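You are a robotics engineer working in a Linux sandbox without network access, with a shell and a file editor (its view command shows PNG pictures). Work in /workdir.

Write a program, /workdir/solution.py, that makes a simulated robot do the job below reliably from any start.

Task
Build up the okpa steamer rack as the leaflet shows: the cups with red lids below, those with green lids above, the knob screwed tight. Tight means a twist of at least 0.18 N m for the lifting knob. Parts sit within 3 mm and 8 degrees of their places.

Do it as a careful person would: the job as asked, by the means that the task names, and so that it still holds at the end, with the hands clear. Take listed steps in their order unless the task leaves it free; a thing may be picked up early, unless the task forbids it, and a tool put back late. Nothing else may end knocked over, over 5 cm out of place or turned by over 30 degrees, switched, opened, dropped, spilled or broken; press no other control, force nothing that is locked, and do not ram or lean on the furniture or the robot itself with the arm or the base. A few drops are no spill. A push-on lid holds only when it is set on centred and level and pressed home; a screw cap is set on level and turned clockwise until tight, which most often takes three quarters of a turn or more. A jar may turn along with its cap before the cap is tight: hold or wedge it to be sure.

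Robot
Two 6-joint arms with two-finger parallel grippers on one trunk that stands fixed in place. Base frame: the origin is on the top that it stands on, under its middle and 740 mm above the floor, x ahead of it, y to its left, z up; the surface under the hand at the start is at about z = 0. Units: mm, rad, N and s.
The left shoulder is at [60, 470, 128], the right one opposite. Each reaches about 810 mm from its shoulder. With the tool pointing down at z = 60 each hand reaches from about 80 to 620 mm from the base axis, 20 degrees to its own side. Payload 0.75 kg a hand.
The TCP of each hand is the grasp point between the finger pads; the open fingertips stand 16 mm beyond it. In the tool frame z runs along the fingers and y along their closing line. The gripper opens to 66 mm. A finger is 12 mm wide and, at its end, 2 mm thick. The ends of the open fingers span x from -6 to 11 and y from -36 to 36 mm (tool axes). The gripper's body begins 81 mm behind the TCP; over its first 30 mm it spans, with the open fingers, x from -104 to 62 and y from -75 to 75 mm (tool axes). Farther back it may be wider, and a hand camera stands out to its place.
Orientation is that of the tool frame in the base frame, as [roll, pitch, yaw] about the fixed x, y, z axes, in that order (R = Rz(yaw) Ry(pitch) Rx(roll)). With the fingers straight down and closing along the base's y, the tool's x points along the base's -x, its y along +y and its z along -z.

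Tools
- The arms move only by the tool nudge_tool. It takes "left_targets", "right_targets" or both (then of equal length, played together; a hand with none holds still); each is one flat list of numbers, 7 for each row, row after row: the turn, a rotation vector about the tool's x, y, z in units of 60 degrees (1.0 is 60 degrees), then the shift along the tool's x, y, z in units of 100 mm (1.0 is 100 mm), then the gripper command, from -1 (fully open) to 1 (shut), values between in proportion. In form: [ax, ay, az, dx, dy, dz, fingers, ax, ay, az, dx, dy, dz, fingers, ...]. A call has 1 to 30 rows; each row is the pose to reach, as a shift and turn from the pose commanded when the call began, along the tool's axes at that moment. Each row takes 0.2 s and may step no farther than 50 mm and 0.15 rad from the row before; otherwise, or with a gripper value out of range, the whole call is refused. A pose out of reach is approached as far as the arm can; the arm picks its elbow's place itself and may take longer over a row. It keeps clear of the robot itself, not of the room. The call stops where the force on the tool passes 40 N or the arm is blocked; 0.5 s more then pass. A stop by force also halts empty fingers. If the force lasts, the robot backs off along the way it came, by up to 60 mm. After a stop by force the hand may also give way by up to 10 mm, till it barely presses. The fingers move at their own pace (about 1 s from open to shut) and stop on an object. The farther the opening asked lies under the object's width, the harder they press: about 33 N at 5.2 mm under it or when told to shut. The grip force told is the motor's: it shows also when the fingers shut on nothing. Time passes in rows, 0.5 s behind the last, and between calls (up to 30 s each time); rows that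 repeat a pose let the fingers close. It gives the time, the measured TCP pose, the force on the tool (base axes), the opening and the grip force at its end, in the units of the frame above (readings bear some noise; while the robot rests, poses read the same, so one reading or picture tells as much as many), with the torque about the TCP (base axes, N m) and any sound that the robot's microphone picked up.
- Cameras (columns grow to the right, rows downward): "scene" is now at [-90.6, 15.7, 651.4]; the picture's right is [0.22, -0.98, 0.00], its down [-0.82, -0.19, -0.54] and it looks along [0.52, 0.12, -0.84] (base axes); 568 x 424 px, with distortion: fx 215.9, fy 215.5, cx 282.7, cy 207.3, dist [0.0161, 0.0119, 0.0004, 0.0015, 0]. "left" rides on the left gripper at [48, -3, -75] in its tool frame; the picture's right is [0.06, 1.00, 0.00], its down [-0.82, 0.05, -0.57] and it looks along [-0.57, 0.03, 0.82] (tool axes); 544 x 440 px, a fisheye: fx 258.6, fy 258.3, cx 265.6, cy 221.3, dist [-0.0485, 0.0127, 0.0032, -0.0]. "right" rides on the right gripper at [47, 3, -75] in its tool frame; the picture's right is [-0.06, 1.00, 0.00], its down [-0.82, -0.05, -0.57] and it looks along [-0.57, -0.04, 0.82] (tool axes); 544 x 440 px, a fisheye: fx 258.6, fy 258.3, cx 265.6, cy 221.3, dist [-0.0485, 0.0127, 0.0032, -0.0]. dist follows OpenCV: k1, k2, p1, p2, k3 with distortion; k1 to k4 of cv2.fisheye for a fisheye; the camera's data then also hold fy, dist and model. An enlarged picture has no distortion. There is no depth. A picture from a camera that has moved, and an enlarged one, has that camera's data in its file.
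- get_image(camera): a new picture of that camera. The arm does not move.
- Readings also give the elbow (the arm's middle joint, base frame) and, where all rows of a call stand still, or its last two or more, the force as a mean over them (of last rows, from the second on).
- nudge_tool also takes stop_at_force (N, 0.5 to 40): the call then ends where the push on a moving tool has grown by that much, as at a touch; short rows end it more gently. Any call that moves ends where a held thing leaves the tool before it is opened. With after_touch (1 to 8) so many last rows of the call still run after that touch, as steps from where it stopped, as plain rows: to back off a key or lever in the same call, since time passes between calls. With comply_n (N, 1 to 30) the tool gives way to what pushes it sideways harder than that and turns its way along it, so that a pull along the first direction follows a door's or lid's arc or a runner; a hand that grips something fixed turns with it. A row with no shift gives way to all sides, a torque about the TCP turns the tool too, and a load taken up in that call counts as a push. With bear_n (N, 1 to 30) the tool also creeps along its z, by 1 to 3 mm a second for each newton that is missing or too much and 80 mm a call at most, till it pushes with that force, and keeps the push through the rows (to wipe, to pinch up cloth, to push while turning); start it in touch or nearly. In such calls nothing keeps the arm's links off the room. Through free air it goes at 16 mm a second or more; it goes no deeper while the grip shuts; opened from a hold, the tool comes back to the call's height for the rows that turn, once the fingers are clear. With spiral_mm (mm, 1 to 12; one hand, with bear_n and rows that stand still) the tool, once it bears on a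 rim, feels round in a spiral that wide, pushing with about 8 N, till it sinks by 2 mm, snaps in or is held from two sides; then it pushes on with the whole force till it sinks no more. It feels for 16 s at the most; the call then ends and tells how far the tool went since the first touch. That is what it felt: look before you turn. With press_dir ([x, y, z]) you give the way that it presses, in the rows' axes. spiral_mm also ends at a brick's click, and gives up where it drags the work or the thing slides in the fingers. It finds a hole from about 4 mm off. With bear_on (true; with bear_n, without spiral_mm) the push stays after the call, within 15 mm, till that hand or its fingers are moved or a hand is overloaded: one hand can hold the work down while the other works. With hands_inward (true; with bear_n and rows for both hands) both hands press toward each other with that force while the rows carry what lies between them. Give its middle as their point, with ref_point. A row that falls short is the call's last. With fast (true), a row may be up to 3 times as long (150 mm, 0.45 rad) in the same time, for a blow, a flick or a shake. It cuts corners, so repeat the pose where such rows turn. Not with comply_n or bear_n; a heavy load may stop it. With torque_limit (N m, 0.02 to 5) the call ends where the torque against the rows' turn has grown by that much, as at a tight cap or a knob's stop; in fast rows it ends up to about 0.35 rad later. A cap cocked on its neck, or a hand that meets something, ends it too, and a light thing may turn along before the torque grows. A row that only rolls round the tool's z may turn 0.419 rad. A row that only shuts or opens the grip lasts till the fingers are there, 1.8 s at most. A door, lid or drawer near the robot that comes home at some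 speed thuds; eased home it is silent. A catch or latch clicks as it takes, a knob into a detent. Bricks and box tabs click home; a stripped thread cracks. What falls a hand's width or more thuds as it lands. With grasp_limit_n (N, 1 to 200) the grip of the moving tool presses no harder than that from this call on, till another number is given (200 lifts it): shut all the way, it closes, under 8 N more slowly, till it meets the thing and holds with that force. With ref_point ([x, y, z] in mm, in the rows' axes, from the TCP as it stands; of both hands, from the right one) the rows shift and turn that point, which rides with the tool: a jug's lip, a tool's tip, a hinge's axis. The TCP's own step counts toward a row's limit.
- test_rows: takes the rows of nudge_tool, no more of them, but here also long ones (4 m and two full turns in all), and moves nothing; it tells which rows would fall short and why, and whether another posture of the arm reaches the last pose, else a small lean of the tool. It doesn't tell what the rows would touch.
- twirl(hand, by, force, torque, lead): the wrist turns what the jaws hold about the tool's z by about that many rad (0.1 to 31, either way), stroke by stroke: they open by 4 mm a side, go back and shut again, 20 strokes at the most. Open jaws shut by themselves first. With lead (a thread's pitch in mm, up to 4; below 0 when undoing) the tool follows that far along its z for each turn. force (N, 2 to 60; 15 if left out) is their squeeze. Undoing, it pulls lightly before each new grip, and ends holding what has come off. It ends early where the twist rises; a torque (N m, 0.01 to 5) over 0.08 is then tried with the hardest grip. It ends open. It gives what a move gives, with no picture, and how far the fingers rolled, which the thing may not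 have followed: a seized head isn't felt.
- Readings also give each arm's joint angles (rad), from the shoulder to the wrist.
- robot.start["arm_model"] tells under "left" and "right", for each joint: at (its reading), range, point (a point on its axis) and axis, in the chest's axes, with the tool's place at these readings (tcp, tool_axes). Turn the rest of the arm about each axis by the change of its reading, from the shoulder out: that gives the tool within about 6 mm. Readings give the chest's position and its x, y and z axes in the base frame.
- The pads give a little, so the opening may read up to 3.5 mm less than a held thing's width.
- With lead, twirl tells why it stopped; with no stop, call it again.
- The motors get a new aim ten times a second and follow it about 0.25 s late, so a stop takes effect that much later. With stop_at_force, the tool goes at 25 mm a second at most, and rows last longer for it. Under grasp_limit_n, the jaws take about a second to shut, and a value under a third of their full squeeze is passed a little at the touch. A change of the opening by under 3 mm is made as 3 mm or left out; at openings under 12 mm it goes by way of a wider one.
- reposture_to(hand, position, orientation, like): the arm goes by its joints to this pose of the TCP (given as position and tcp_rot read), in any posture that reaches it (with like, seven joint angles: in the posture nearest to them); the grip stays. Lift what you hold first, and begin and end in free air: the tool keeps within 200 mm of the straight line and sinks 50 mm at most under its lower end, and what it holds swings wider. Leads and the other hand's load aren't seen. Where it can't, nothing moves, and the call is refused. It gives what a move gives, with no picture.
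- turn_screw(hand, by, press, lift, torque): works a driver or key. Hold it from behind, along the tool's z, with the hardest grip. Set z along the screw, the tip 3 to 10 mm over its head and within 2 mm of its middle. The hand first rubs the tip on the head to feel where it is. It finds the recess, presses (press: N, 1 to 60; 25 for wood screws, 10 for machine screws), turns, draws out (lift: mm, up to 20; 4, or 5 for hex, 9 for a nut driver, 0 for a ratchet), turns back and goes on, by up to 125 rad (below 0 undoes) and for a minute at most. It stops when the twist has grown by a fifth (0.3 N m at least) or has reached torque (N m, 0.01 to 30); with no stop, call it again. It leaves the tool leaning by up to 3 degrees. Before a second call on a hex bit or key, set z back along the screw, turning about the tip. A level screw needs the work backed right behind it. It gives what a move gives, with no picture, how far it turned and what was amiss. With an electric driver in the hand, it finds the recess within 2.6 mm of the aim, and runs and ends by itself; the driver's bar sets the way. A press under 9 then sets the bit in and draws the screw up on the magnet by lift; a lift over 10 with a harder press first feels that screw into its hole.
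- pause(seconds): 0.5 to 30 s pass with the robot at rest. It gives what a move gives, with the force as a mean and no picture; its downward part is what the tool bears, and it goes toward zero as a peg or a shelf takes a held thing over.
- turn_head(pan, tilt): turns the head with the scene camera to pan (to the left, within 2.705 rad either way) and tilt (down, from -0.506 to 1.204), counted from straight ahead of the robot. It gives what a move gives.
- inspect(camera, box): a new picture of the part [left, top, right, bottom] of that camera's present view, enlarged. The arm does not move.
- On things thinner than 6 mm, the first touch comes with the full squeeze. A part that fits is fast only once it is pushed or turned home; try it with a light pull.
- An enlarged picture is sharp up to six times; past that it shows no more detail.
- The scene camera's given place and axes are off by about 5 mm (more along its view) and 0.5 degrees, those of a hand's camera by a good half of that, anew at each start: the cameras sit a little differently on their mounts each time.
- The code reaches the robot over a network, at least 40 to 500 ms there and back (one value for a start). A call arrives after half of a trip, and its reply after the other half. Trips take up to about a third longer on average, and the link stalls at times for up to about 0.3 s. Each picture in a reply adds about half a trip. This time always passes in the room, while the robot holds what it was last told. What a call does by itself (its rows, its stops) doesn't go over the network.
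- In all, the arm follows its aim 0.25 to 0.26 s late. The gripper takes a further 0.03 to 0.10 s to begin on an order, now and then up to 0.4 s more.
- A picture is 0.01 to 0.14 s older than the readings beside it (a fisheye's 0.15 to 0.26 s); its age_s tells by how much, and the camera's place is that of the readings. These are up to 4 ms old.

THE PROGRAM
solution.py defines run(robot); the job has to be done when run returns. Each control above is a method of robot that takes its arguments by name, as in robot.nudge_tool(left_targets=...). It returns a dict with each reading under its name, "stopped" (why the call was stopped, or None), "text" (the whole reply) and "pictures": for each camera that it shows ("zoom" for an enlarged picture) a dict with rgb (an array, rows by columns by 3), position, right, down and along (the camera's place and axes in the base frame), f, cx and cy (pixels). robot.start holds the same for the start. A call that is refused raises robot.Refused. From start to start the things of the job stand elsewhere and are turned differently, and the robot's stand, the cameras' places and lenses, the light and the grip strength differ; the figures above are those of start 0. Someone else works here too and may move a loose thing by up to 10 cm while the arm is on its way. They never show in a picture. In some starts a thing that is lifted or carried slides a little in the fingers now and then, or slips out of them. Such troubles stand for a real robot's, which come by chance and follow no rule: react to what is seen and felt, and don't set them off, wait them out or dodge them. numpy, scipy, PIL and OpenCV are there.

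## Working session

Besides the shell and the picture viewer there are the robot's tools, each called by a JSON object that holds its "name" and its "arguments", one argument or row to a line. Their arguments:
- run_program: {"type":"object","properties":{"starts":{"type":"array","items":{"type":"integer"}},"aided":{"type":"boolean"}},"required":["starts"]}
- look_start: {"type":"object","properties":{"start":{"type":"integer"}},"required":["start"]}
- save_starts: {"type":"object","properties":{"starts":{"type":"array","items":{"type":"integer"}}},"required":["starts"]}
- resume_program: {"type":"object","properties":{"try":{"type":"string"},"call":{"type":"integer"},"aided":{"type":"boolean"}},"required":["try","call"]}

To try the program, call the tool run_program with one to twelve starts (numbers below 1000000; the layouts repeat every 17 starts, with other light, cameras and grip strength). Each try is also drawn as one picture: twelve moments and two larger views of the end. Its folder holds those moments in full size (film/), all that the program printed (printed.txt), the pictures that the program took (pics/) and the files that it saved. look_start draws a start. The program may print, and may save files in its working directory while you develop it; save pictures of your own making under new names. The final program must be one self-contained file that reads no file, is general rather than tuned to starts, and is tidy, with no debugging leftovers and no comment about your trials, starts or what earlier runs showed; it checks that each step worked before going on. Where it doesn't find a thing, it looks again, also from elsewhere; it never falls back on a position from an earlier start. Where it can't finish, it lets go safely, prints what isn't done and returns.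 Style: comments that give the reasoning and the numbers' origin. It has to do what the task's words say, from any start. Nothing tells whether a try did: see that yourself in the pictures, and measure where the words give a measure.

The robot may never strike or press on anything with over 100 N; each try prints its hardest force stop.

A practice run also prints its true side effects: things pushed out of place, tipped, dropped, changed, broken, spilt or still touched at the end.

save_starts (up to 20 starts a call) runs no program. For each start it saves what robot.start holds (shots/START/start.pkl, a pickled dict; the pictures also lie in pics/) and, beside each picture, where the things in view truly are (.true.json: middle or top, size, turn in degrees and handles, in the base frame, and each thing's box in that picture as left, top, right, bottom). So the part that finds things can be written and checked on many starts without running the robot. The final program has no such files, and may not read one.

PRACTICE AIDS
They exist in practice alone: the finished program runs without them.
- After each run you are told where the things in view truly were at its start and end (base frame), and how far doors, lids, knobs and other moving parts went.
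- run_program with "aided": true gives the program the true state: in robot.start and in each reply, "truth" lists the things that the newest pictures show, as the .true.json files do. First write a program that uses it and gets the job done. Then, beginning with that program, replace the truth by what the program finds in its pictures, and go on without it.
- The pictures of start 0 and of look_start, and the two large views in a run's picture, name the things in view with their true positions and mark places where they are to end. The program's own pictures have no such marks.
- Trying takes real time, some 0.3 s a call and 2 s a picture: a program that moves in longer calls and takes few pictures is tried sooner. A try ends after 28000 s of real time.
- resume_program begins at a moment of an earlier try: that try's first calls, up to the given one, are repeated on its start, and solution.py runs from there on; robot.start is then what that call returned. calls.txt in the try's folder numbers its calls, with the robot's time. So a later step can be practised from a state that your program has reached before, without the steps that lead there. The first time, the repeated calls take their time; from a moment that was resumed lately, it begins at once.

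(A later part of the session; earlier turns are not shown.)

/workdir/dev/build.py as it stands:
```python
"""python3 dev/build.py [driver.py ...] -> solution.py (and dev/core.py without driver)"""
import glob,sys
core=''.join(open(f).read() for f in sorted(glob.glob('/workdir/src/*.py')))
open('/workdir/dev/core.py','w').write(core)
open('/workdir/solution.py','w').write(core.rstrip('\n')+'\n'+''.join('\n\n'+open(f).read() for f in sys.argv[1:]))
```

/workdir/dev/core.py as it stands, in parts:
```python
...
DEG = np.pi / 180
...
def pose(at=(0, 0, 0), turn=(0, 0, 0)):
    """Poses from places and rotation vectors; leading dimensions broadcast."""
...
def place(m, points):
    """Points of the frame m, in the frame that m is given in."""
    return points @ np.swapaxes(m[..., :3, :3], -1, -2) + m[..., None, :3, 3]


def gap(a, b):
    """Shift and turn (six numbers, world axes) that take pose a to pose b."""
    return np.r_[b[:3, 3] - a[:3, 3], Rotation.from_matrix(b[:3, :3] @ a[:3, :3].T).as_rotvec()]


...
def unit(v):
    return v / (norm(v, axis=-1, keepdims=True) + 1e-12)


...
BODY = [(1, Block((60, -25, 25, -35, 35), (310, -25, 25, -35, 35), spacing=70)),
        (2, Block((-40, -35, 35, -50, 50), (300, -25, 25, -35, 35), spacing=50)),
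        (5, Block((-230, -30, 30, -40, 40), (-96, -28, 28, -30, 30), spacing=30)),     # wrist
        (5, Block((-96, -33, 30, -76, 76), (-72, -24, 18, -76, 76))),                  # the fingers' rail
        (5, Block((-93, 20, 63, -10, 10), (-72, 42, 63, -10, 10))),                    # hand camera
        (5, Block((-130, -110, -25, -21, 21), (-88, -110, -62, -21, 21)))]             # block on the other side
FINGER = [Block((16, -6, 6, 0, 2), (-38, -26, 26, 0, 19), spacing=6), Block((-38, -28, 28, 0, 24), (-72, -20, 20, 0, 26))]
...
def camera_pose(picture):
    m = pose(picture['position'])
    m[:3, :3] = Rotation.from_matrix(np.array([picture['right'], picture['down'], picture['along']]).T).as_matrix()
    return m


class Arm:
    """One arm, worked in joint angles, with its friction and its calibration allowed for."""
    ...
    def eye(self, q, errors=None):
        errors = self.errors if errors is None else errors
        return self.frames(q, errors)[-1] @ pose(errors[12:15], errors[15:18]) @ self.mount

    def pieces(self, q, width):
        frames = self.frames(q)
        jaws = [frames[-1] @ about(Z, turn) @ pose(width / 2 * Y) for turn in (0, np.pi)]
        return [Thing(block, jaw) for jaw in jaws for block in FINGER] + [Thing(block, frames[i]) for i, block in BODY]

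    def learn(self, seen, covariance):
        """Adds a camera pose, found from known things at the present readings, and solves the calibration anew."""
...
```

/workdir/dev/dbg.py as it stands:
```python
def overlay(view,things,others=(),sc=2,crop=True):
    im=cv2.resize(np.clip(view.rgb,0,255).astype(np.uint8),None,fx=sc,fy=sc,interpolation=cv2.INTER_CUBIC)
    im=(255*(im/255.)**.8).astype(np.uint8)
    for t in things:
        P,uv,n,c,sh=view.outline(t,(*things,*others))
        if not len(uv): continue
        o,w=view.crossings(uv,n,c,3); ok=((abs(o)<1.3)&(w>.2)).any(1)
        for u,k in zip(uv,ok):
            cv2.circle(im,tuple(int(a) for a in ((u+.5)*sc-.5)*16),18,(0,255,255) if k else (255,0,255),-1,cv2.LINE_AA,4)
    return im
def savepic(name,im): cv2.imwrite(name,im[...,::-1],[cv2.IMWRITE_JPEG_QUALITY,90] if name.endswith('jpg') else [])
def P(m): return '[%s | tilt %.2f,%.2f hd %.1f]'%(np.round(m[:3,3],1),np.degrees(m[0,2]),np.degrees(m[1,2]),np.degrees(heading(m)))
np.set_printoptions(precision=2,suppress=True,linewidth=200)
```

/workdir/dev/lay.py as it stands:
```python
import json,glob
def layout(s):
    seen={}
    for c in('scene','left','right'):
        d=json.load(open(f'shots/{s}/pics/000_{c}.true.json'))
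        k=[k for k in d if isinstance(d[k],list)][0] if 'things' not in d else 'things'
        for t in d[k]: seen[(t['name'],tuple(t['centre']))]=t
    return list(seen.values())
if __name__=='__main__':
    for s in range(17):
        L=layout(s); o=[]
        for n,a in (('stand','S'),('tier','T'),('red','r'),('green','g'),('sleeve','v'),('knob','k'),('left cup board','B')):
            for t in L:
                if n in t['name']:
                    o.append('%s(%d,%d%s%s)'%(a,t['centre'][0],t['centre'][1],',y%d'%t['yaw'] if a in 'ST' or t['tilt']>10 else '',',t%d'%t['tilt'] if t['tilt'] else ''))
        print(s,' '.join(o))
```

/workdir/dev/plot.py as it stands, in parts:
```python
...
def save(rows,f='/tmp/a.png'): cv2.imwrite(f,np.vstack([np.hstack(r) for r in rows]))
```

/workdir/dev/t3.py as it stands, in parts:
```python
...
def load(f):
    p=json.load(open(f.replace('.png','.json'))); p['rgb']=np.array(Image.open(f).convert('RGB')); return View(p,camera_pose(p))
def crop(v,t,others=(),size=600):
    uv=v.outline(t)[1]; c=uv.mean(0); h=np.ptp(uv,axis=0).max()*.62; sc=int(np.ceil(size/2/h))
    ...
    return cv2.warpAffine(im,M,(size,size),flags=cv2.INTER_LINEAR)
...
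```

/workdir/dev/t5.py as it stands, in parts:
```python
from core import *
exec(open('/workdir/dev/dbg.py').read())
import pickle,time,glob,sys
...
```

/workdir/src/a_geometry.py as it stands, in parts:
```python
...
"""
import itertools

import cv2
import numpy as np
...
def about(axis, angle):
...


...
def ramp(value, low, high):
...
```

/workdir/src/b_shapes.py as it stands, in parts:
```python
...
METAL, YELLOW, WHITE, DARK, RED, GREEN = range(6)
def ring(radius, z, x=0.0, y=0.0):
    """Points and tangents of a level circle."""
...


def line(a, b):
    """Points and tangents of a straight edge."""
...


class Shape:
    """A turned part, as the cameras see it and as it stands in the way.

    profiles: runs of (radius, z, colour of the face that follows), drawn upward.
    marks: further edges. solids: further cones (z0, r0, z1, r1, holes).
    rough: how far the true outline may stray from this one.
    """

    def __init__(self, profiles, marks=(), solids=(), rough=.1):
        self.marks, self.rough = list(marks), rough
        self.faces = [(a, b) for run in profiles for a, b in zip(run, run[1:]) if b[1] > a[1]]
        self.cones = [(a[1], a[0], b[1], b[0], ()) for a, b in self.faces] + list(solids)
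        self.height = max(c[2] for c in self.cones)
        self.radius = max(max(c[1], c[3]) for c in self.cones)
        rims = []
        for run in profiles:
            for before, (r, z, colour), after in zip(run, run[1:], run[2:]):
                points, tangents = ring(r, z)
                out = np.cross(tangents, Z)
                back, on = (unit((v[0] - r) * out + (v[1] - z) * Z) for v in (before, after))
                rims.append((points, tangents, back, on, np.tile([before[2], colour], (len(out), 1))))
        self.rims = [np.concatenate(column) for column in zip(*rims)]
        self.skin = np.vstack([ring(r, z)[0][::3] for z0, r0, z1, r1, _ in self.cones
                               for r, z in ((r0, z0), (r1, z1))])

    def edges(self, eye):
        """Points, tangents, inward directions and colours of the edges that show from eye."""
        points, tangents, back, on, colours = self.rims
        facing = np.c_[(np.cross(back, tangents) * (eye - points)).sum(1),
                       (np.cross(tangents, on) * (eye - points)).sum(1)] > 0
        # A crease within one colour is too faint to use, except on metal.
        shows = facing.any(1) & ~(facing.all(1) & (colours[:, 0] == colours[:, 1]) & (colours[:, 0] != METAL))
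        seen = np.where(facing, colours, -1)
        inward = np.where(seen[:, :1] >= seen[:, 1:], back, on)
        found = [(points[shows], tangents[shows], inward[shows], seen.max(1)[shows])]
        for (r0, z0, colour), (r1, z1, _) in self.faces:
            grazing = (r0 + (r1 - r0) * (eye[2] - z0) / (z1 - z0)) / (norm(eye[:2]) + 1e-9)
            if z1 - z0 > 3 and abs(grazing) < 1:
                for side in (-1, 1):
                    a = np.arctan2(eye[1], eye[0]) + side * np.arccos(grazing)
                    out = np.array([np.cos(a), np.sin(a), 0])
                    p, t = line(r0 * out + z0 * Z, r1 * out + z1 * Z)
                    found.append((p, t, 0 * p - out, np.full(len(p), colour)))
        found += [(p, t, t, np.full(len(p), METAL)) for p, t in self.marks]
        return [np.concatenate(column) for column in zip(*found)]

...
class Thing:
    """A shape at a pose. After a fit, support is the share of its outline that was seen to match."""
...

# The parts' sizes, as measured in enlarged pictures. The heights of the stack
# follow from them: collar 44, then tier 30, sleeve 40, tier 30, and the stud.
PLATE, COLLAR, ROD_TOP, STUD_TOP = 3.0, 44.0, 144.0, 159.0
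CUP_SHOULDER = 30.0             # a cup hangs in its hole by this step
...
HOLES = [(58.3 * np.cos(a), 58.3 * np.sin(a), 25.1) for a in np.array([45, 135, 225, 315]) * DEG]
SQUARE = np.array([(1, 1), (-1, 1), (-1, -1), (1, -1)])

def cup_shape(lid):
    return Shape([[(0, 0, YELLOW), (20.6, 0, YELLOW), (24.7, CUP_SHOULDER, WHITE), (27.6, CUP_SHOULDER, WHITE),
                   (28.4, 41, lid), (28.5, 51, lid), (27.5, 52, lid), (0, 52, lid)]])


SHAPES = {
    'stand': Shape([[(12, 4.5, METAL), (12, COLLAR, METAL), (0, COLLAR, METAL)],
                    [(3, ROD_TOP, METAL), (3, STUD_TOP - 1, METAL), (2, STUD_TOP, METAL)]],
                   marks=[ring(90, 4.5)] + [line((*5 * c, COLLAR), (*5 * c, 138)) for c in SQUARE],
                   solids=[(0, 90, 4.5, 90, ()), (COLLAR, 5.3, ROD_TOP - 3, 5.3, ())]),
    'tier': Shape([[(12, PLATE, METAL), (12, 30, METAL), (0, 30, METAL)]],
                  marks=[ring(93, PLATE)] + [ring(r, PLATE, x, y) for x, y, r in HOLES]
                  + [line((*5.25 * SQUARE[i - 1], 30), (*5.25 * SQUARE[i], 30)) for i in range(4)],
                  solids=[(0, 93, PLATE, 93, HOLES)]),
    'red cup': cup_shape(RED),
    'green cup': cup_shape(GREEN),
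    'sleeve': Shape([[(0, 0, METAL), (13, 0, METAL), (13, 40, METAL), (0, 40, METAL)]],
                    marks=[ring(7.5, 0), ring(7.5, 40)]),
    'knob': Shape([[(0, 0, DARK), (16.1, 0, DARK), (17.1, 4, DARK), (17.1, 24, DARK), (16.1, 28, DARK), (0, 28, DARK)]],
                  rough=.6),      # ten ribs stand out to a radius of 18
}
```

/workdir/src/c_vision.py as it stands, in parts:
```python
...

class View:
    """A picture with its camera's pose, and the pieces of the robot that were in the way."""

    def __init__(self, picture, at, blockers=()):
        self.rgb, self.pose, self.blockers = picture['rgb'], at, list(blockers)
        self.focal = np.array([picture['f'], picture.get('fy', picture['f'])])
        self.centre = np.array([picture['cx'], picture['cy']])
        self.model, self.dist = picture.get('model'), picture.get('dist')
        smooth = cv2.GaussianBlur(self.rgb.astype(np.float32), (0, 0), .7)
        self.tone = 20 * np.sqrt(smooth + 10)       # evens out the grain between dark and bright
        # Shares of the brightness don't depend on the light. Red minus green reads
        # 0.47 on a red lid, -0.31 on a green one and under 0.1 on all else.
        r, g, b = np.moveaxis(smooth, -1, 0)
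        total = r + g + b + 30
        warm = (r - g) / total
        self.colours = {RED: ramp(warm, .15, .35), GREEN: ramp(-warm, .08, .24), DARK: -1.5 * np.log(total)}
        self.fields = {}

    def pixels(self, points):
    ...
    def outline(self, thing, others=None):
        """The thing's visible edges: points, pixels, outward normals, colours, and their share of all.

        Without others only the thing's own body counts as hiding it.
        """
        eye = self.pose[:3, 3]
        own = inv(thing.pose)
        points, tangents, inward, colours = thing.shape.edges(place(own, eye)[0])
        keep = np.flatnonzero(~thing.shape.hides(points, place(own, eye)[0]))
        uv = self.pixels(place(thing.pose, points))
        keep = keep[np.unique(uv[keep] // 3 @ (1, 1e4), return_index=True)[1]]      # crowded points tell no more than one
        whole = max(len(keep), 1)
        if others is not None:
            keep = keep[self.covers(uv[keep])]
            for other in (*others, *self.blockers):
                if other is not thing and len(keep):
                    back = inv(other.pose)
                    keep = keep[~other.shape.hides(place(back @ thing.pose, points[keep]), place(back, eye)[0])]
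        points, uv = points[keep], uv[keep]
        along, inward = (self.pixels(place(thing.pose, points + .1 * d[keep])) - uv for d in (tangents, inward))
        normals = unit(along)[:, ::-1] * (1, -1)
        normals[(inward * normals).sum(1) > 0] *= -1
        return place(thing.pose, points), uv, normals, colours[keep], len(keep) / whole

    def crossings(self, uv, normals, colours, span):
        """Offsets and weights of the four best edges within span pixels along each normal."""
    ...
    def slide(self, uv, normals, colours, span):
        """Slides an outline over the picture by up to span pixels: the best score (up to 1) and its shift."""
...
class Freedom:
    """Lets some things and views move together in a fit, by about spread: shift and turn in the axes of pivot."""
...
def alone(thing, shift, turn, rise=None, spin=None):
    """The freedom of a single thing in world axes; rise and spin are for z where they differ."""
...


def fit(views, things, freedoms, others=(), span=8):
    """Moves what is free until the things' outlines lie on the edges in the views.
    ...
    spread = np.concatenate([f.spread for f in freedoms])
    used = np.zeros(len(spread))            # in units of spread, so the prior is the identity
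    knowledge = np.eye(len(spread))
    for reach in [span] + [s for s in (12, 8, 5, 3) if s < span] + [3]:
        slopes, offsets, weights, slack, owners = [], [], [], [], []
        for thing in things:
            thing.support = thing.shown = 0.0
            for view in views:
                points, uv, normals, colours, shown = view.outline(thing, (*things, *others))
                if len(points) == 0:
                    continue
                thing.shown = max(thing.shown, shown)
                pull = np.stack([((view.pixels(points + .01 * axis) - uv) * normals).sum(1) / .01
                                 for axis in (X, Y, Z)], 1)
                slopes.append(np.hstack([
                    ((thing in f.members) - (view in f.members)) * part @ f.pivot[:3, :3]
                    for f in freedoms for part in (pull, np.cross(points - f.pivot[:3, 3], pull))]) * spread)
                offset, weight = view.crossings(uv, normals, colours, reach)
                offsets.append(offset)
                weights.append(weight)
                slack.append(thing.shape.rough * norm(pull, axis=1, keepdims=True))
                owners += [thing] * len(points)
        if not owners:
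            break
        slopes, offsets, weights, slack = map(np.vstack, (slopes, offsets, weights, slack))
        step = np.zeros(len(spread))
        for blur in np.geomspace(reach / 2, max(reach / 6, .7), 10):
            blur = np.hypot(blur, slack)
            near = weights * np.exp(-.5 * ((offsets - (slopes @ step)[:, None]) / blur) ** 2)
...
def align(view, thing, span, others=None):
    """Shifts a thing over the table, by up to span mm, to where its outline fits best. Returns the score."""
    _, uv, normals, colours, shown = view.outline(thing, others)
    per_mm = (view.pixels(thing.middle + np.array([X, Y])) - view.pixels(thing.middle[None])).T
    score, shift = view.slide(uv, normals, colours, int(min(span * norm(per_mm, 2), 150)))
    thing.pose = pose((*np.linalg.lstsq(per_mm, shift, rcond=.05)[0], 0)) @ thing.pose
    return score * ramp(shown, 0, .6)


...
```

```bash
cd /workdir && cat > dev/t6.py <<'E'
from t3 import *
import glob
from lay import layout
K=pickle.load(open('/tmp/known.pkl','rb'))
KEY={'stand':'stand','tier':'tier','red cup':'red okpa','green cup':'green okpa','sleeve':'sleeve','knob':'knob'}
def truthed(s):
    f,lv,kn=K[s]; D=pickle.load(open(f,'rb')); L=[t for t in D['full']['truth']]
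    tiles=[View(p,camera_pose(p)) for p in D['tiles']]; things=[];A=[];B=[]
    for kind,m in kn:
        t=Thing(SHAPES[kind],inv(lv)@m,kind); c=min([l for l in L if KEY[kind] in l['name']],key=lambda l:norm(t.middle-l['centre']))
        if c['tilt']>0 or norm(t.middle-c['centre'])>30: continue
        A.append(t.middle); t.pose=pose((*c['centre'][:2],c['foot_top_z'][0]),(0,0,c['yaw']*DEG)); B.append(t.middle); things.append(t)
    r=least_squares(lambda x:(place(pose(x[:3],x[3:]),np.array(A))-B).ravel(),np.zeros(6))
    for v in tiles: v.pose=pose(r.x[:3],r.x[3:])@v.pose
    fr=lambda:[Freedom(tiles,pose((300,0,0)),[5,5,5,.01,.01,.01])]+[alone(t,.3,1e-6,1e-6,.005) for t in things]
    fit(tiles,things,fr(),span=8); fit(tiles,things,fr(),span=3)
    return D,tiles,things
if __name__=='__main__':
  R={}
  for s in K:
    D,tiles,things=truthed(s)
    g=gap(camera_pose(D['tiles'][0]),tiles[0].pose); print(s,'cam err',g[:3],g[3:]/DEG,' '.join('%.2f'%t.support for t in things))
    o=[]
    for t in things:
        for v in tiles:
            Pp,uv,n,c,sh=v.outline(t,things)
            if not len(uv): continue
            of,w=v.crossings(uv,n,c,3); L=place(inv(t.pose),Pp); e=place(inv(t.pose),v.pose[:3,3])[0]
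            for i in range(len(uv)):
                if w[i,0]<.3: continue
                x=L[i]; cen=np.zeros(2); name=t.kind[-3:]
                if t.kind=='tier' and abs(x[2]-PLATE)<.01 and norm(x[:2])<88: cen=np.array(min(HOLES,key=lambda h:norm(x[:2]-h[:2]))[:2]); name='hole'
                out=unit(np.r_[x[:2]-cen,0]); d=(v.pixels(place(t.pose,x+.01*out))[0]-uv[i])@n[i]/.01
                side=out[:2]@unit(e[:2]); side='near' if side>.6 else 'far' if side<-.6 else 'side'
                z=round(x[2],1); z=z if any(abs(z-k)<.01 for k in (0,3,4.5,30,41,44,51,52,40,28,4,24)) else 'fl%d'%(x[2]//40)
                R.setdefault((name,str(z),round(norm(x[:2]-cen)) if not isinstance(z,str) else 0,side),[]).append(of[i,0]/d)
        m=t.pose.copy(); fit(tiles,[t],[alone(t,5,.1 if t.kind!='knob' else .01)],things,span=3); o.append('%s %.1f'%(t.kind[:2],t.pose[2,3]-m[2,3])); t.pose=m
    print('    free dz',' '.join(o))
  for k in sorted(R):
    if len(R[k])>25: print(k,len(R[k]),np.percentile(R[k],[25,50,75]))
E
python3 dev/t6.py
```

```text
20 cam err [ 7.78  0.13 -2.44] [-0.32  0.01  0.01] 0.84 0.97 0.92 0.97 0.96 0.96 0.97 1.00 0.97 1.00 0.99
    free dz ti 6.4 ti 5.2 st -1.3 re -6.3 re -4.4 re -5.8 re -7.1 gr -3.6 gr -6.6 gr -3.5 kn -2.0
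21 cam err [2.86 3.91 6.54] [0.41 0.35 0.27] 0.96 0.91 0.91 0.99 1.00 0.95 0.99 0.98 0.96 0.95 0.93
    free dz ti 5.5 ti 6.1 st -0.6 re -5.5 re -5.4 re -6.6 re -6.1 gr -4.4 gr -5.8 kn -1.6 sl 0.0
25 cam err [ 4.46 -3.63  2.2 ] [ 0.21  0.41 -0.12] 0.95 0.92 0.99 0.99 0.99 0.98 0.99 0.99 0.96 0.98 0.95
    free dz ti 5.1 st -1.3 re -5.1 re -5.5 re -3.9 re -4.7 gr -5.7 gr -5.1 gr -4.9 kn -1.3 sl 0.1
29 cam err [ 7.12 -0.81  4.96] [ 0.01  0.29 -0.47] 0.92 0.95 0.91 0.97 0.96 0.98 0.98 0.99 0.95 0.98 1.00 0.96
    free dz ti 5.1 ti 5.5 st -0.4 re -7.2 re -5.6 re -4.7 gr -4.7 gr -5.9 gr -7.9 gr -5.4 kn -2.0 sl -0.1
30 cam err [12.74  2.4   4.24] [-0.4   0.06 -0.1 ] 0.94 0.97 0.92 0.99 0.98 0.99 0.99 1.00 0.94
    free dz ti 5.1 ti 5.6 st -1.4 re -6.1 re -5.4 gr -4.1 gr -5.6 kn -1.7 sl -0.4
31 cam err [-1.5  -1.47  0.42] [ 0.18  0.47 -0.15] 0.97 0.90 0.93 0.99 0.99 0.99 0.98 0.96 0.94 0.97 0.98 1.00
    free dz ti 5.2 ti 5.3 st 0.1 re -5.5 re -6.3 re -5.6 re -5.7 gr -6.0 gr -5.8 gr -3.7 gr -4.4 kn -1.8
33 cam err [4.21 0.46 7.43] [-0.64  0.82  0.13] 0.94 0.96 0.91 0.99 0.98 0.97 0.97 0.98 0.96 0.97 1.00 0.95
    free dz ti 4.9 ti 5.6 st -0.6 re -5.4 re -6.2 re -7.1 re -5.1 gr -4.5 gr -5.9 gr -4.2 kn -1.5 sl 0.2
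('and', '4.5', 90, 'far') 222 [-0.37 -0.12  0.18]
('and', '4.5', 90, 'near') 519 [-0.13  0.01  0.17]
('and', '4.5', 90, 'side') 534 [-0.52 -0.03  0.31]
('and', '44.0', 12, 'far') 36 [-0.86  0.07  0.17]
('and', '44.0', 12, 'near') 110 [-0.48 -0.29 -0.08]
('and', '44.0', 12, 'side') 107 [-0.13 -0.02  0.08]
('and', 'fl0', 0, 'side') 166 [-1.8  -1.16 -0.09]
('and', 'fl1', 0, 'far') 30 [-1.22 -0.14  0.21]
('and', 'fl1', 0, 'near') 129 [-0.25  0.15  0.39]
('and', 'fl1', 0, 'side') 38 [0.06 0.11 0.14]
('and', 'fl2', 0, 'far') 43 [-0.19 -0.08  0.06]
('and', 'fl2', 0, 'near') 112 [0.04 0.15 0.43]
('and', 'fl2', 0, 'side') 36 [-0.06  0.06  0.13]
('and', 'fl3', 0, 'far') 54 [-0.24 -0.06  0.07]
('and', 'fl3', 0, 'near') 77 [-0.03  0.13  0.56]
('and', 'fl3', 0, 'side') 126 [-1.06 -0.78 -0.29]
('cup', '-0.0', 21, 'near') 104 [-0.85 -0.68 -0.52]
('cup', '-0.0', 21, 'side') 36 [-0.64 -0.5  -0.34]
('cup', '0.0', 21, 'near') 1167 [-0.89 -0.66 -0.02]
('cup', '0.0', 21, 'side') 486 [-0.64 -0.47 -0.31]
('cup', '30.0', 28, 'near') 1649 [0.   0.09 0.18]
('cup', '30.0', 28, 'side') 806 [-1.86 -0.12  0.01]
('cup', '41.0', 28, 'near') 1681 [-0.46 -0.35 -0.26]
('cup', '41.0', 28, 'side') 845 [-0.84 -0.51 -0.35]
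('cup', '51.0', 28, 'far') 771 [-0.54 -0.46 -0.34]
('cup', '51.0', 28, 'side') 648 [-0.55 -0.44 -0.34]
('cup', '51.0', 29, 'far') 648 [-0.54 -0.44 -0.33]
('cup', '51.0', 29, 'side') 548 [-0.56 -0.44 -0.33]
('cup', '52.0', 28, 'far') 54 [-0.7  -0.56 -0.35]
('cup', 'fl0', 0, 'side') 589 [-0.9  -0.23 -0.07]
('cup', 'fl1', 0, 'side') 546 [-0.66 -0.42 -0.28]
('eve', '0.0', 13, 'near') 36 [0.07 0.16 0.24]
('eve', '40.0', 8, 'far') 27 [-0.34 -0.12 -0.05]
('eve', '40.0', 13, 'far') 53 [-0.15 -0.09 -0.03]
('eve', '40.0', 13, 'near') 55 [-0.08  0.07  0.12]
('eve', '40.0', 13, 'side') 62 [-0.07 -0.01  0.07]
('eve', 'fl0', 0, 'side') 89 [-0.09  0.01  0.09]
('hole', '3.0', 25, 'far') 1328 [-0.59 -0.17  0.38]
('hole', '3.0', 25, 'near') 1245 [-0.08  0.18  0.45]
('hole', '3.0', 25, 'side') 1617 [-0.19  0.17  0.53]
('ier', '3.0', 93, 'far') 634 [0.35 0.5  0.64]
('ier', '3.0', 93, 'near') 712 [0.97 2.36 2.67]
('ier', '3.0', 93, 'side') 810 [0.47 0.67 0.91]
('ier', '30.0', 5, 'far') 27 [-0.05  0.01  0.11]
('ier', '30.0', 5, 'near') 29 [-0.68 -0.59 -0.53]
('ier', '30.0', 6, 'far') 46 [-0.1   0.02  0.14]
('ier', '30.0', 6, 'near') 52 [-0.77 -0.68 -0.48]
('ier', '30.0', 6, 'side') 62 [-0.53 -0.2   0.12]
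('ier', '30.0', 7, 'side') 40 [-0.66 -0.36  0.08]
('ier', '30.0', 12, 'far') 155 [0.14 0.32 0.46]
('ier', '30.0', 12, 'near') 185 [-0.62 -0.5  -0.37]
('ier', '30.0', 12, 'side') 189 [-0.28 -0.13  0.05]
('ier', '4.0', 12, 'side') 38 [-0.07  0.1   0.31]
('ier', 'fl0', 0, 'side') 216 [-0.48 -0.01  0.21]
('nob', '0.0', 16, 'near') 74 [0.09 0.3  0.36]
('nob', '0.0', 16, 'side') 29 [-0.07  0.33  0.46]
('nob', '24.0', 17, 'side') 27 [-0.17  0.28  0.56]
('nob', '28.0', 16, 'far') 87 [-1.61 -1.29 -1.1 ]
('nob', '28.0', 16, 'side') 35 [-1.23 -1.07 -0.71]
('nob', '4.0', 17, 'side') 30 [-1.77 -1.21  0.18]
('nob', 'fl0', 0, 'side') 106 [-0.75  0.14  0.39]
```

```bash
cd /workdir && cat > dev/t7.py <<'E'
from t6 import *
for gam in (.5,1,2.2):
  R={}
  for s in list(K)[:4]:
    D,tiles,things=truthed(s)
    for v in tiles:
        sm=cv2.GaussianBlur(((v.rgb.astype(np.float32)+10)/120)**gam*120/gam,(0,0),.7); v.tone=sm
    for t in things:
        if t.kind in('stand',): continue
        for v in tiles:
            Pp,uv,n,c,sh=v.outline(t,things)
            if not len(uv): continue
            of,w=v.crossings(uv,n,c,3); L=place(inv(t.pose),Pp); e=place(inv(t.pose),v.pose[:3,3])[0]
            for i in range(len(uv)):
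                if w[i,0]<.3: continue
                x=L[i]; cen=np.zeros(2); name=t.kind[-3:]
                if t.kind=='tier' and abs(x[2]-PLATE)<.01 and norm(x[:2])<88: cen=np.array(min(HOLES,key=lambda h:norm(x[:2]-h[:2]))[:2]); name='hole'
                out=unit(np.r_[x[:2]-cen,0]); d=(v.pixels(place(t.pose,x+.01*out))[0]-uv[i])@n[i]/.01
                side=out[:2]@unit(e[:2]); side='near' if side>.6 else 'far' if side<-.6 else 'side'
                z=round(x[2],1)+0
                if z in (3,41,51,40,28,30) : R.setdefault((name,z,int(norm(x[:2]-cen)),side),[]).append(of[i,0]/d)
  print(gam,' '.join('%s%d/%d%s %.2f'%(k[0],k[1],k[2],k[3][0],np.median(R[k])) for k in sorted(R) if len(R[k])>40))
E
python3 dev/t7.py; python3 -c "
from PIL import Image
a=Image.open('/workdir/runs/002_start2/pics/007_zoom.png').convert('RGB'); print(a.size)
c=Image.new('RGB',(1800,600))
for i,b in enumerate([(200,270,320,390),(370,30,490,150),(200,120,320,240)]): c.paste(a.crop(b).resize((600,600),Image.BICUBIC),(600*i,0))
c.point(lambda v:int(255*(v/255)**.7)).save('/tmp/a.png')"
```

```text
0.5 cup30/27n 0.06 cup30/27s -0.14 cup41/28n -0.26 cup41/28s -0.51 cup51/28f -0.42 cup51/28s -0.41 hole3/25f -0.17 hole3/25n 0.22 hole3/25s 0.13 ier3/92f 0.47 ier3/92n 2.52 ier3/92s 0.61 ier3/93f 0.55 ier3/93n 1.94 ier3/93s 0.73 ier30/6s -0.16 ier30/11n -0.47 ier30/11s -0.17 ier30/12f 0.32 ier30/12s -0.05 nob28/16f -1.13
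1 cup30/27n 0.03 cup30/27s -0.17 cup41/28n -0.21 cup41/28s -0.45 cup51/28f -0.37 cup51/28s -0.38 hole3/25f -0.07 hole3/25n 0.23 hole3/25s 0.15 ier3/92f 0.46 ier3/92n 2.52 ier3/92s 0.60 ier3/93f 0.53 ier3/93n 1.32 ier3/93s 0.72 ier30/6s -0.12 ier30/11f 0.13 ier30/11n -0.47 ier30/11s -0.17 ier30/12f 0.28 ier30/12s -0.05 nob28/16f -1.09
2.2 cup30/27n -0.02 cup30/27s -0.24 cup41/28n -0.13 cup41/28s -0.35 cup51/28f -0.29 cup51/28s -0.35 hole3/25f 0.09 hole3/25n 0.22 hole3/25s 0.19 ier3/92f 0.42 ier3/92n 2.51 ier3/92s 0.57 ier3/93f 0.50 ier3/93n 1.14 ier3/93s 0.69 ier30/6s -0.02 ier30/11f 0.11 ier30/11n -0.45 ier30/11s -0.18 ier30/12f 0.20 ier30/12s -0.06 nob28/16f -1.02
(568, 421)
```

View /tmp/a.png

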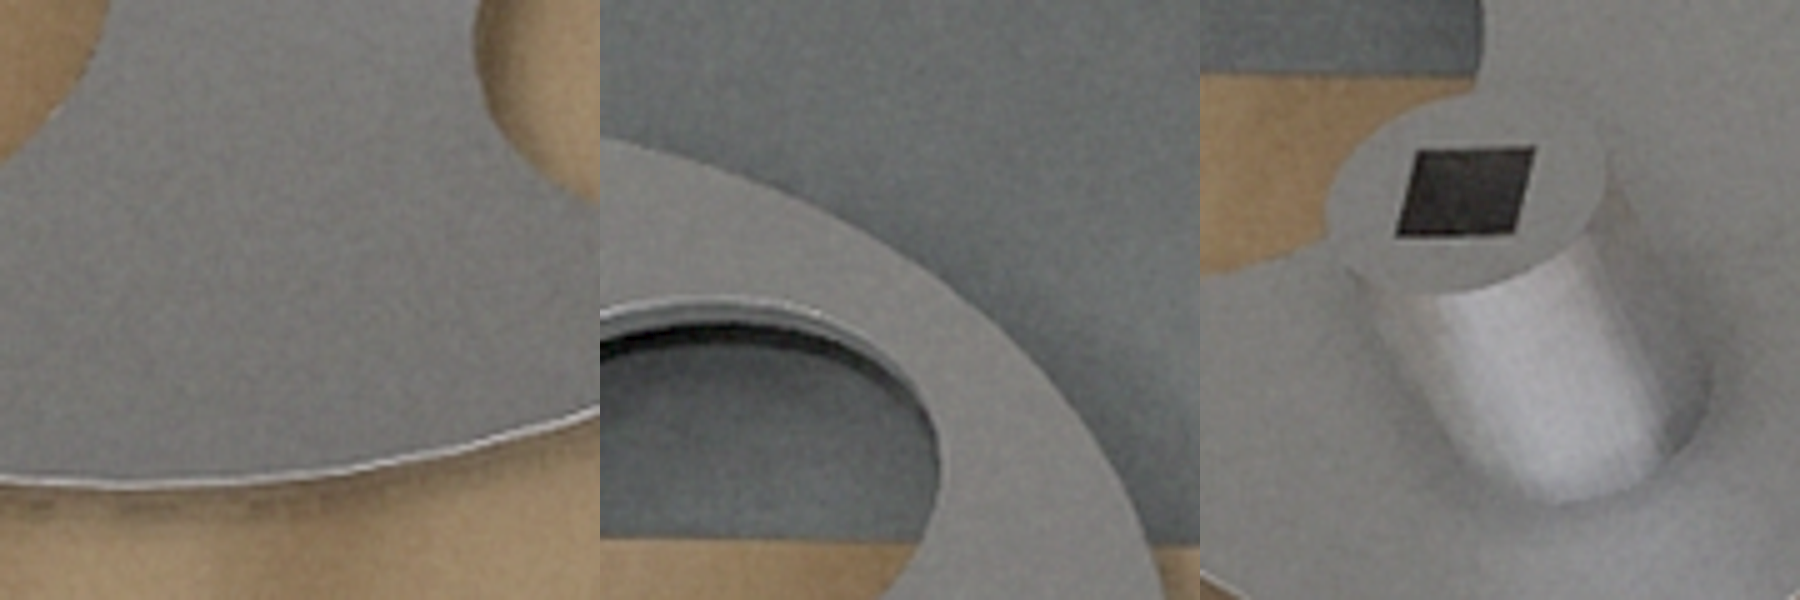

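```bash
cd /workdir && python3 - <<'E'
s=open('src/a_geometry.py').read()
s=s.replace("import itertools\n","import itertools\nfrom collections import namedtuple\n")
open('src/a_geometry.py','w').write(s)
s=open('src/b_shapes.py').read()
s=s.replace("""    marks: further edges. solids: further cones (z0, r0, z1, r1, holes).
    rough: how far the true outline may stray from this one.
""","""    marks: further edges. solids: further cones (z0, r0, z1, r1, holes).
    plate: radius, thickness and holes (x, y, radius) of a disc at its foot.
    rough: how far the true outline may stray from this one.
""")
s=s.replace("""marks=(), solids=(), rough=.1):
        self.marks, self.rough = list(marks), rough""","""marks=(), solids=(), plate=None, rough=.1):
        self.marks, self.rough = [(p, t, 0 * p) for p, t in marks], rough""")
s=s.replace("""        self.height = max(""","""        if plate:
            radius, top, holes = plate
            self.cones.append((0, radius, top, radius, holes))
            for outward, (x, y, r) in [(1, (0, 0, radius))] + [(-1, hole) for hole in holes]:
                points, tangents = ring(r, top, x, y)
                self.marks.append((points, tangents, outward * np.cross(tangents, Z)))
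        self.height = max(""")
s=s.replace('"""Points, tangents, inward directions and colours of the edges','"""Points, tangents, inward directions, colours and roughness of the edges')
s=s.replace("""        found += [(p, t, t, np.full(len(p), METAL)) for p, t in self.marks]
""","""        found = [(*edge, np.full(len(edge[0]), self.rough)) for edge in found]
        # Where a plate's wall shows, its bevel and its lower edge crowd round the upper one.
        found += [(p, t, t, np.full(len(p), METAL), self.rough + .7 * ramp((wall * unit(eye - p)).sum(1), 0, .2))
                  for p, t, wall in self.marks]
""")
a=s.index("def cup_shape")
s=s[:a]+'''def cup_shape(lid):
    return Shape([[(0, 0, YELLOW), (20.1, 0, YELLOW), (24.7, CUP_SHOULDER, WHITE), (27.5, CUP_SHOULDER, WHITE),
                   (28.0, 41, lid), (28.1, 51, lid), (27.1, 52, lid), (0, 52, lid)]])


SHAPES = {
    'stand': Shape([[(12, 4.5, METAL), (12, COLLAR, METAL), (0, COLLAR, METAL)],
                    [(3, ROD_TOP, METAL), (3, STUD_TOP - 1, METAL), (2, STUD_TOP, METAL)]],
                   marks=[line((*5 * c, COLLAR), (*5 * c, 138)) for c in SQUARE],
                   solids=[(COLLAR, 5.2, ROD_TOP - 3, 5.2, ())], plate=(90, 4.5, ())),
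    'tier': Shape([[(12, PLATE, METAL), (12, 30, METAL), (0, 30, METAL)]],
                  marks=[line((*5.25 * SQUARE[i - 1], 30), (*5.25 * SQUARE[i], 30)) for i in range(4)],
                  plate=(93.5, PLATE, HOLES)),
    'red cup': cup_shape(RED),
    'green cup': cup_shape(GREEN),
    'sleeve': Shape([[(0, 0, METAL), (13, 0, METAL), (13, 40, METAL), (0, 40, METAL)]],
                    marks=[ring(7.5, 0), ring(7.5, 40)]),
    'knob': Shape([[(0, 0, DARK), (16.1, 0, DARK), (17.1, 4, DARK), (17.1, 24, DARK), (15.2, 28, DARK), (0, 28, DARK)]],
                  rough=.6),      # ten ribs stand out to a radius of 18
}


'''
open('src/b_shapes.py','w').write(s)
s=open('src/c_vision.py').read()
s=s.replace("class View:","""# A thing's visible edge points in space and in the picture, and what share of all its edges they are.
Outline = namedtuple('Outline', 'points uv normals colours rough shown')


class View:""",1)
s=s.replace('''"""The thing's visible edges: points, pixels, outward normals, colours, and their share of all.

        Without others only the thing's own body counts as hiding it.
        """''','''"""The thing's visible edges. Without others, only its own body counts as hiding them."""''')
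s=s.replace("points, tangents, inward, colours = thing","points, tangents, inward, colours, rough = thing")
s=s.replace("return place(thing.pose, points), uv, normals, colours[keep], len(keep) / whole","return Outline(place(thing.pose, points), uv, normals, colours[keep], rough[keep], len(keep) / whole)")
s=s.replace("points, uv, normals, colours, shown = view.outline","points, uv, normals, colours, rough, shown = view.outline")
s=s.replace("slack.append(thing.shape.rough * norm(pull, axis=1, keepdims=True))","slack.append((rough * norm(pull, axis=1))[:, None])")
s=s.replace("_, uv, normals, colours, shown = view.outline(thing, others)","_, uv, normals, colours, _, shown = view.outline(thing, others)")
s=s.replace("""        self.tone = 20 * np.sqrt(smooth + 10)       # evens out the grain between dark and bright
""","""        self.tone = smooth * np.float32(120 / (np.median(smooth) + 5)) ** .5        # evens out the exposure a little
""").replace("""        self.tone = smooth * np.float32(120 / (np.median(smooth) + 5)) ** .5        # evens out the exposure a little
""","""        self.tone = 20 * np.sqrt(smooth + 10)       # evens out the grain between dark and bright
""")
open('src/c_vision.py','w').write(s)
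for f in('dev/dbg.py',):
    s=open(f).read().replace("P,uv,n,c,sh=view.outline","P,uv,n,c,ro,sh=view.outline"); open(f,'w').write(s)
s=open('dev/t6.py').read().replace("Pp,uv,n,c,sh=v.outline","Pp,uv,n,c,ro,sh=v.outline"); open('dev/t6.py','w').write(s)
E
python3 dev/build.py dev/dbg.py dev/x4.py; cat > dev/t8.py <<'E'
from t6 import *
import time,sys
def locate(view,things):
    """wide search for a hand camera's pose"""
    start=view.pose; tries=[]
    for roll in np.array([-4,0,4])*DEG:
        view.pose=start@about(Z,roll)
        O=[view.outline(t,things) for t in things]
        uv,n,c=(np.concatenate(col) for col in list(zip(*O))[1:4])
        mid=norm(uv-view.centre,axis=1)<220
        sc,sh=view.slide(uv[mid],n[mid],c[mid],45)
        tries.append((sc,view.pose@pose(turn=np.r_[sh[1],-sh[0],0]/view.focal[0])))
    sc,view.pose=max(tries,key=lambda t:t[0])
    for span in(20,5): cov=fit([view],things,[Freedom([view],pose(view.pose[:3,3]),[12]*3+[3*DEG]*3)],span=span)
    return sc,cov,sum(t.support*t.shown for t in things)/max(sum(t.shown for t in things),1e-9)
if __name__=='__main__':
  OUT={}
  for s in K:
    D,tiles,things=truthed(s)
    class R: start=D['start']
    arms={n:Arm(R,n) for n in('left','right')}; views=[]
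    for n,a in arms.items():
        o=[]; t0=time.time(); V=[]
        for n2,q,cmd,q1,q2,r in D['looks']:
            if n2!=n: continue
            a.q=q1; v=View(r['pictures'][n],a.eye(q1),a.pieces(q1,66)); p0=v.pose
            sc,cov,sup=locate(v,things); g=gap(p0,v.pose)
            o.append('%.2f:%.1f/%.1f'%(sup,norm(g[:3]),norm(g[3:])/DEG))
            if sup>.7: a.learn(v.pose,cov); V.append((q1,cmd,v,cov))
        print(s,n,' '.join(o),'%.0fs'%(time.time()-t0))
        G=np.array([gap(a.eye(q),v.pose) for q,c,v,cov in V])
        print('    dq',a.errors[:6]/DEG,'foot',a.errors[6:9],a.errors[9:11]/DEG,'mount',a.errors[12:15],a.errors[15:]/DEG,'rms',np.sqrt((G[:,:3]**2).mean(0)),np.sqrt((G[:,3:]**2).mean(0))/DEG)
        for q,c,v,cov in V: v.blockers=a.pieces(q,66)
        OUT[s,n]=(a.mount,[(q,c,v.pose,cov) for q,c,v,cov in V],a.errors); views+=[v for _,_,v,_ in V]
    OUT[s]=([(dict(rgb=v.rgb,f=v.focal[0],fy=v.focal[1],cx=v.centre[0],cy=v.centre[1],model=v.model,dist=v.dist),v.pose,[([b for b in FINGER+[x[1] for x in BODY]].index(p.shape),p.pose) for p in v.blockers]) for v in tiles+views],[(t.kind,t.pose) for t in things])
  pickle.dump(OUT,open('/tmp/cal.pkl','wb'))
E
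python3 dev/t8.py
```

```text
20 left 0.98:5.8/6.3 0.95:1.5/0.3 0.93:1.2/0.2 0.93:1.0/0.2 0.96:2.1/0.4 0.92:2.1/0.2 0.95:1.3/0.2 0.95:1.1/0.1 0.97:0.8/0.2 0.94:1.3/0.3 5s
    dq [-1.59  0.22 -0.28  4.87 -0.65 -4.92] foot [-3.02 -3.55 -0.64] [ 0.24 -0.17] mount [-0.25  0.72  1.38] [-0.12 -0.06 -0.04] rms [0.78 0.5  0.35] [0.04 0.15 0.07]
20 right 0.97:3.1/3.7 1.00:3.6/0.4 0.93:3.1/0.9 0.96:1.7/0.5 0.92:1.7/0.3 0.94:0.6/0.2 0.96:1.8/0.4 0.91:1.2/0.3 0.97:0.9/0.2 0.92:2.4/0.4 6s
    dq [-0.51  0.17 -0.07  2.28  1.66  1.98] foot [ 6.12 -2.7  -0.75] [ 0.14 -0.21] mount [ 0.63 -1.36  0.17] [-0.33 -0.27  0.02] rms [0.93 0.81 0.58] [0.22 0.13 0.12]
21 left 0.91:4.9/2.2 0.85:3.0/0.3 0.90:1.2/0.1 0.93:1.7/0.3 0.91:3.0/0.4 0.89:2.2/0.4 0.95:2.0/0.5 0.91:2.7/0.3 0.81:0.5/0.3 0.96:1.0/0.2 5s
    dq [ 0.03  0.35  0.08 -0.23  0.49 -2.08] foot [2.4  0.09 0.06] [-0.02 -0.25] mount [-0.06 -1.   -3.52] [-0.09 -0.13 -0.02] rms [0.8  0.65 0.68] [0.15 0.18 0.04]
21 right 0.91:6.5/3.4 0.99:3.0/1.1 0.83:0.7/0.2 0.91:3.7/0.6 0.91:2.1/0.4 0.90:1.8/0.4 0.87:1.4/0.1 0.95:0.6/0.1 0.95:2.9/0.4 0.95:1.1/0.2 5s
    dq [-0.48 -0.19 -0.01  2.09  0.47 -2.69] foot [ 2.36 -2.32  0.08] [0.15 0.26] mount [-1.04 -1.25 -1.34] [-0.09 -0.06 -0.03] rms [1.67 0.82 1.13] [0.19 0.4  0.09]
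25 left 0.86:6.4/2.8 0.81:1.4/0.2 0.87:5.9/0.4 0.85:4.7/0.5 0.87:4.1/0.4 0.91:2.0/0.2 0.92:2.7/0.4 0.84:1.8/0.2 0.89:4.5/1.3 0.70:3.2/0.2 5s
    dq [ 0.53  0.59 -0.72 -1.63 -0.59  2.35] foot [-5.37  1.24 -1.72] [-0.24 -0.29] mount [ 1.72  0.44 -5.37] [ 0.01 -0.06  0.02] rms [1.88 0.75 0.77] [0.15 0.43 0.09]
25 right 0.96:9.5/3.2 1.00:6.2/0.9 0.91:5.1/0.4 0.97:4.2/0.3 0.94:3.5/0.3 0.93:0.7/0.2 0.94:2.3/0.4 0.96:2.1/0.2 0.98:0.6/0.1 0.98:1.5/0.3 5s
    dq [ 0.73  0.13 -0.14 -1.87  1.3   3.02] foot [ 4.39  1.68 -2.38] [-0.02 -0.12] mount [-4.69 -0.66  3.57] [0.07 0.12 0.03] rms [1.06 1.51 0.64] [0.35 0.19 0.12]
29 left 0.98:6.1/3.2 0.91:4.8/0.5 0.92:3.1/0.3 0.94:1.0/0.1 0.93:1.6/0.3 0.93:3.1/0.7 0.97:1.1/0.2 0.96:1.4/0.1 0.84:2.8/0.5 0.94:0.6/0.2 6s
    dq [ 0.19  0.24  0.05 -1.28  2.47 -1.45] foot [ 8.63  1.78 -1.8 ] [-0.11 -0.35] mount [-3.22  1.38  0.97] [-0.07  0.07 -0.01] rms [1.07 0.45 0.47] [0.09 0.23 0.06]
29 right 0.94:7.7/3.1 0.98:10.2/0.6 0.82:4.6/0.2 0.93:5.0/0.6 0.83:4.3/0.4 0.91:4.0/0.6 0.94:2.9/0.7 0.90:1.5/0.2 0.91:2.5/0.4 0.93:0.7/0.3 6s
    dq [ 0.28  0.31  0.32 -0.63 -0.86 -2.59] foot [-1.    0.24  0.86] [ 0.19 -0.23] mount [ 5.72 -1.72 -4.77] [ 0.25  0.1  -0.02] rms [1.12 1.27 0.79] [0.25 0.25 0.11]
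30 left 0.95:4.4/7.1 0.88:1.6/0.8 0.93:2.8/0.2 0.93:3.9/0.7 0.93:2.4/0.3 0.94:1.7/0.2 0.93:0.4/0.2 0.96:0.5/0.2 0.98:1.5/0.3 0.93:0.8/0.3 4s
    dq [ 1.62 -0.24 -0.01 -5.09  0.48 -3.02] foot [ 1.78  4.28 -0.73] [-0.34  0.1 ] mount [ 1.22  1.21 -2.81] [-0.2  -0.34 -0.03] rms [0.9  0.56 0.37] [0.1  0.18 0.07]
30 right 0.88:11.7/3.8 1.00:2.5/2.4 0.96:7.7/1.8 0.90:3.8/0.8 0.89:1.7/0.4 0.91:2.5/0.6 0.86:0.8/0.1 0.92:2.0/0.2 0.99:1.4/0.3 0.92:3.3/0.6 4s
    dq [ 0.16  0.36  0.16  0.    1.34 -2.88] foot [ 6.75 -0.75 -1.24] [ 0.19 -0.45] mount [ 1.47 -0.24 -0.71] [-0.09  0.07 -0.03] rms [1.25 3.48 2.89] [0.98 0.17 0.44]
31 left 0.95:4.1/1.7 0.91:3.7/0.6 0.96:1.0/0.3 0.96:5.1/0.2 0.95:1.7/0.2 0.94:0.7/0.3 0.97:0.5/0.1 0.97:1.3/0.1 0.88:1.1/0.3 0.95:1.0/0.2 6s
    dq [-0.36 -0.02  0.07  1.2   0.41  0.02] foot [ 1.47 -1.23 -0.81] [0.1  0.02] mount [-1.75  1.9   1.  ] [ 0.03 -0.12  0.  ] rms [0.59 0.41 0.76] [0.14 0.11 0.11]
31 right 0.97:4.6/3.2 0.97:7.2/0.2 0.93:2.6/0.5 0.95:1.4/0.3 0.93:2.3/0.4 0.93:1.8/0.1 0.96:1.1/0.0 1.00:2.2/0.2 0.99:0.7/0.1 0.97:0.9/0.2 6s
    dq [-0.59 -0.26  0.14  2.17  1.24  0.81] foot [ 5.58 -2.05 -0.52] [0.08 0.25] mount [ 2.57 -3.04 -2.55] [-0.31 -0.26  0.01] rms [0.33 0.55 0.55] [0.12 0.09 0.05]
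33 left 0.94:5.2/4.1 0.95:2.5/0.5 0.94:1.6/0.5 0.94:2.6/0.3 0.95:2.3/0.2 0.93:0.6/0.3 0.96:0.9/0.1 0.96:1.1/0.2 0.95:1.7/0.3 0.93:1.6/0.2 5s
    dq [-1.37 -0.06 -0.21  3.71  0.54 -1.41] foot [ 1.26 -2.69 -1.9 ] [0.26 0.08] mount [-1.63 -0.7   1.42] [-0.1  -0.26 -0.01] rms [0.59 0.65 0.47] [0.13 0.13 0.06]
33 right 0.94:7.2/7.9 1.00:5.8/1.3 0.88:2.2/0.4 0.89:1.9/0.3 0.89:1.2/0.3 0.81:0.5/0.2 0.93:0.6/0.1 0.96:2.5/0.4 0.97:0.6/0.2 0.97:1.5/0.2 6s
    dq [ 1.97  0.14 -0.31 -5.61  0.72 -3.3 ] foot [ 2.23  4.16 -2.67] [-0.16 -0.03] mount [-2.79  0.74  0.49] [-0.41  0.17 -0.03] rms [0.9  0.49 0.39] [0.11 0.18 0.11]
```

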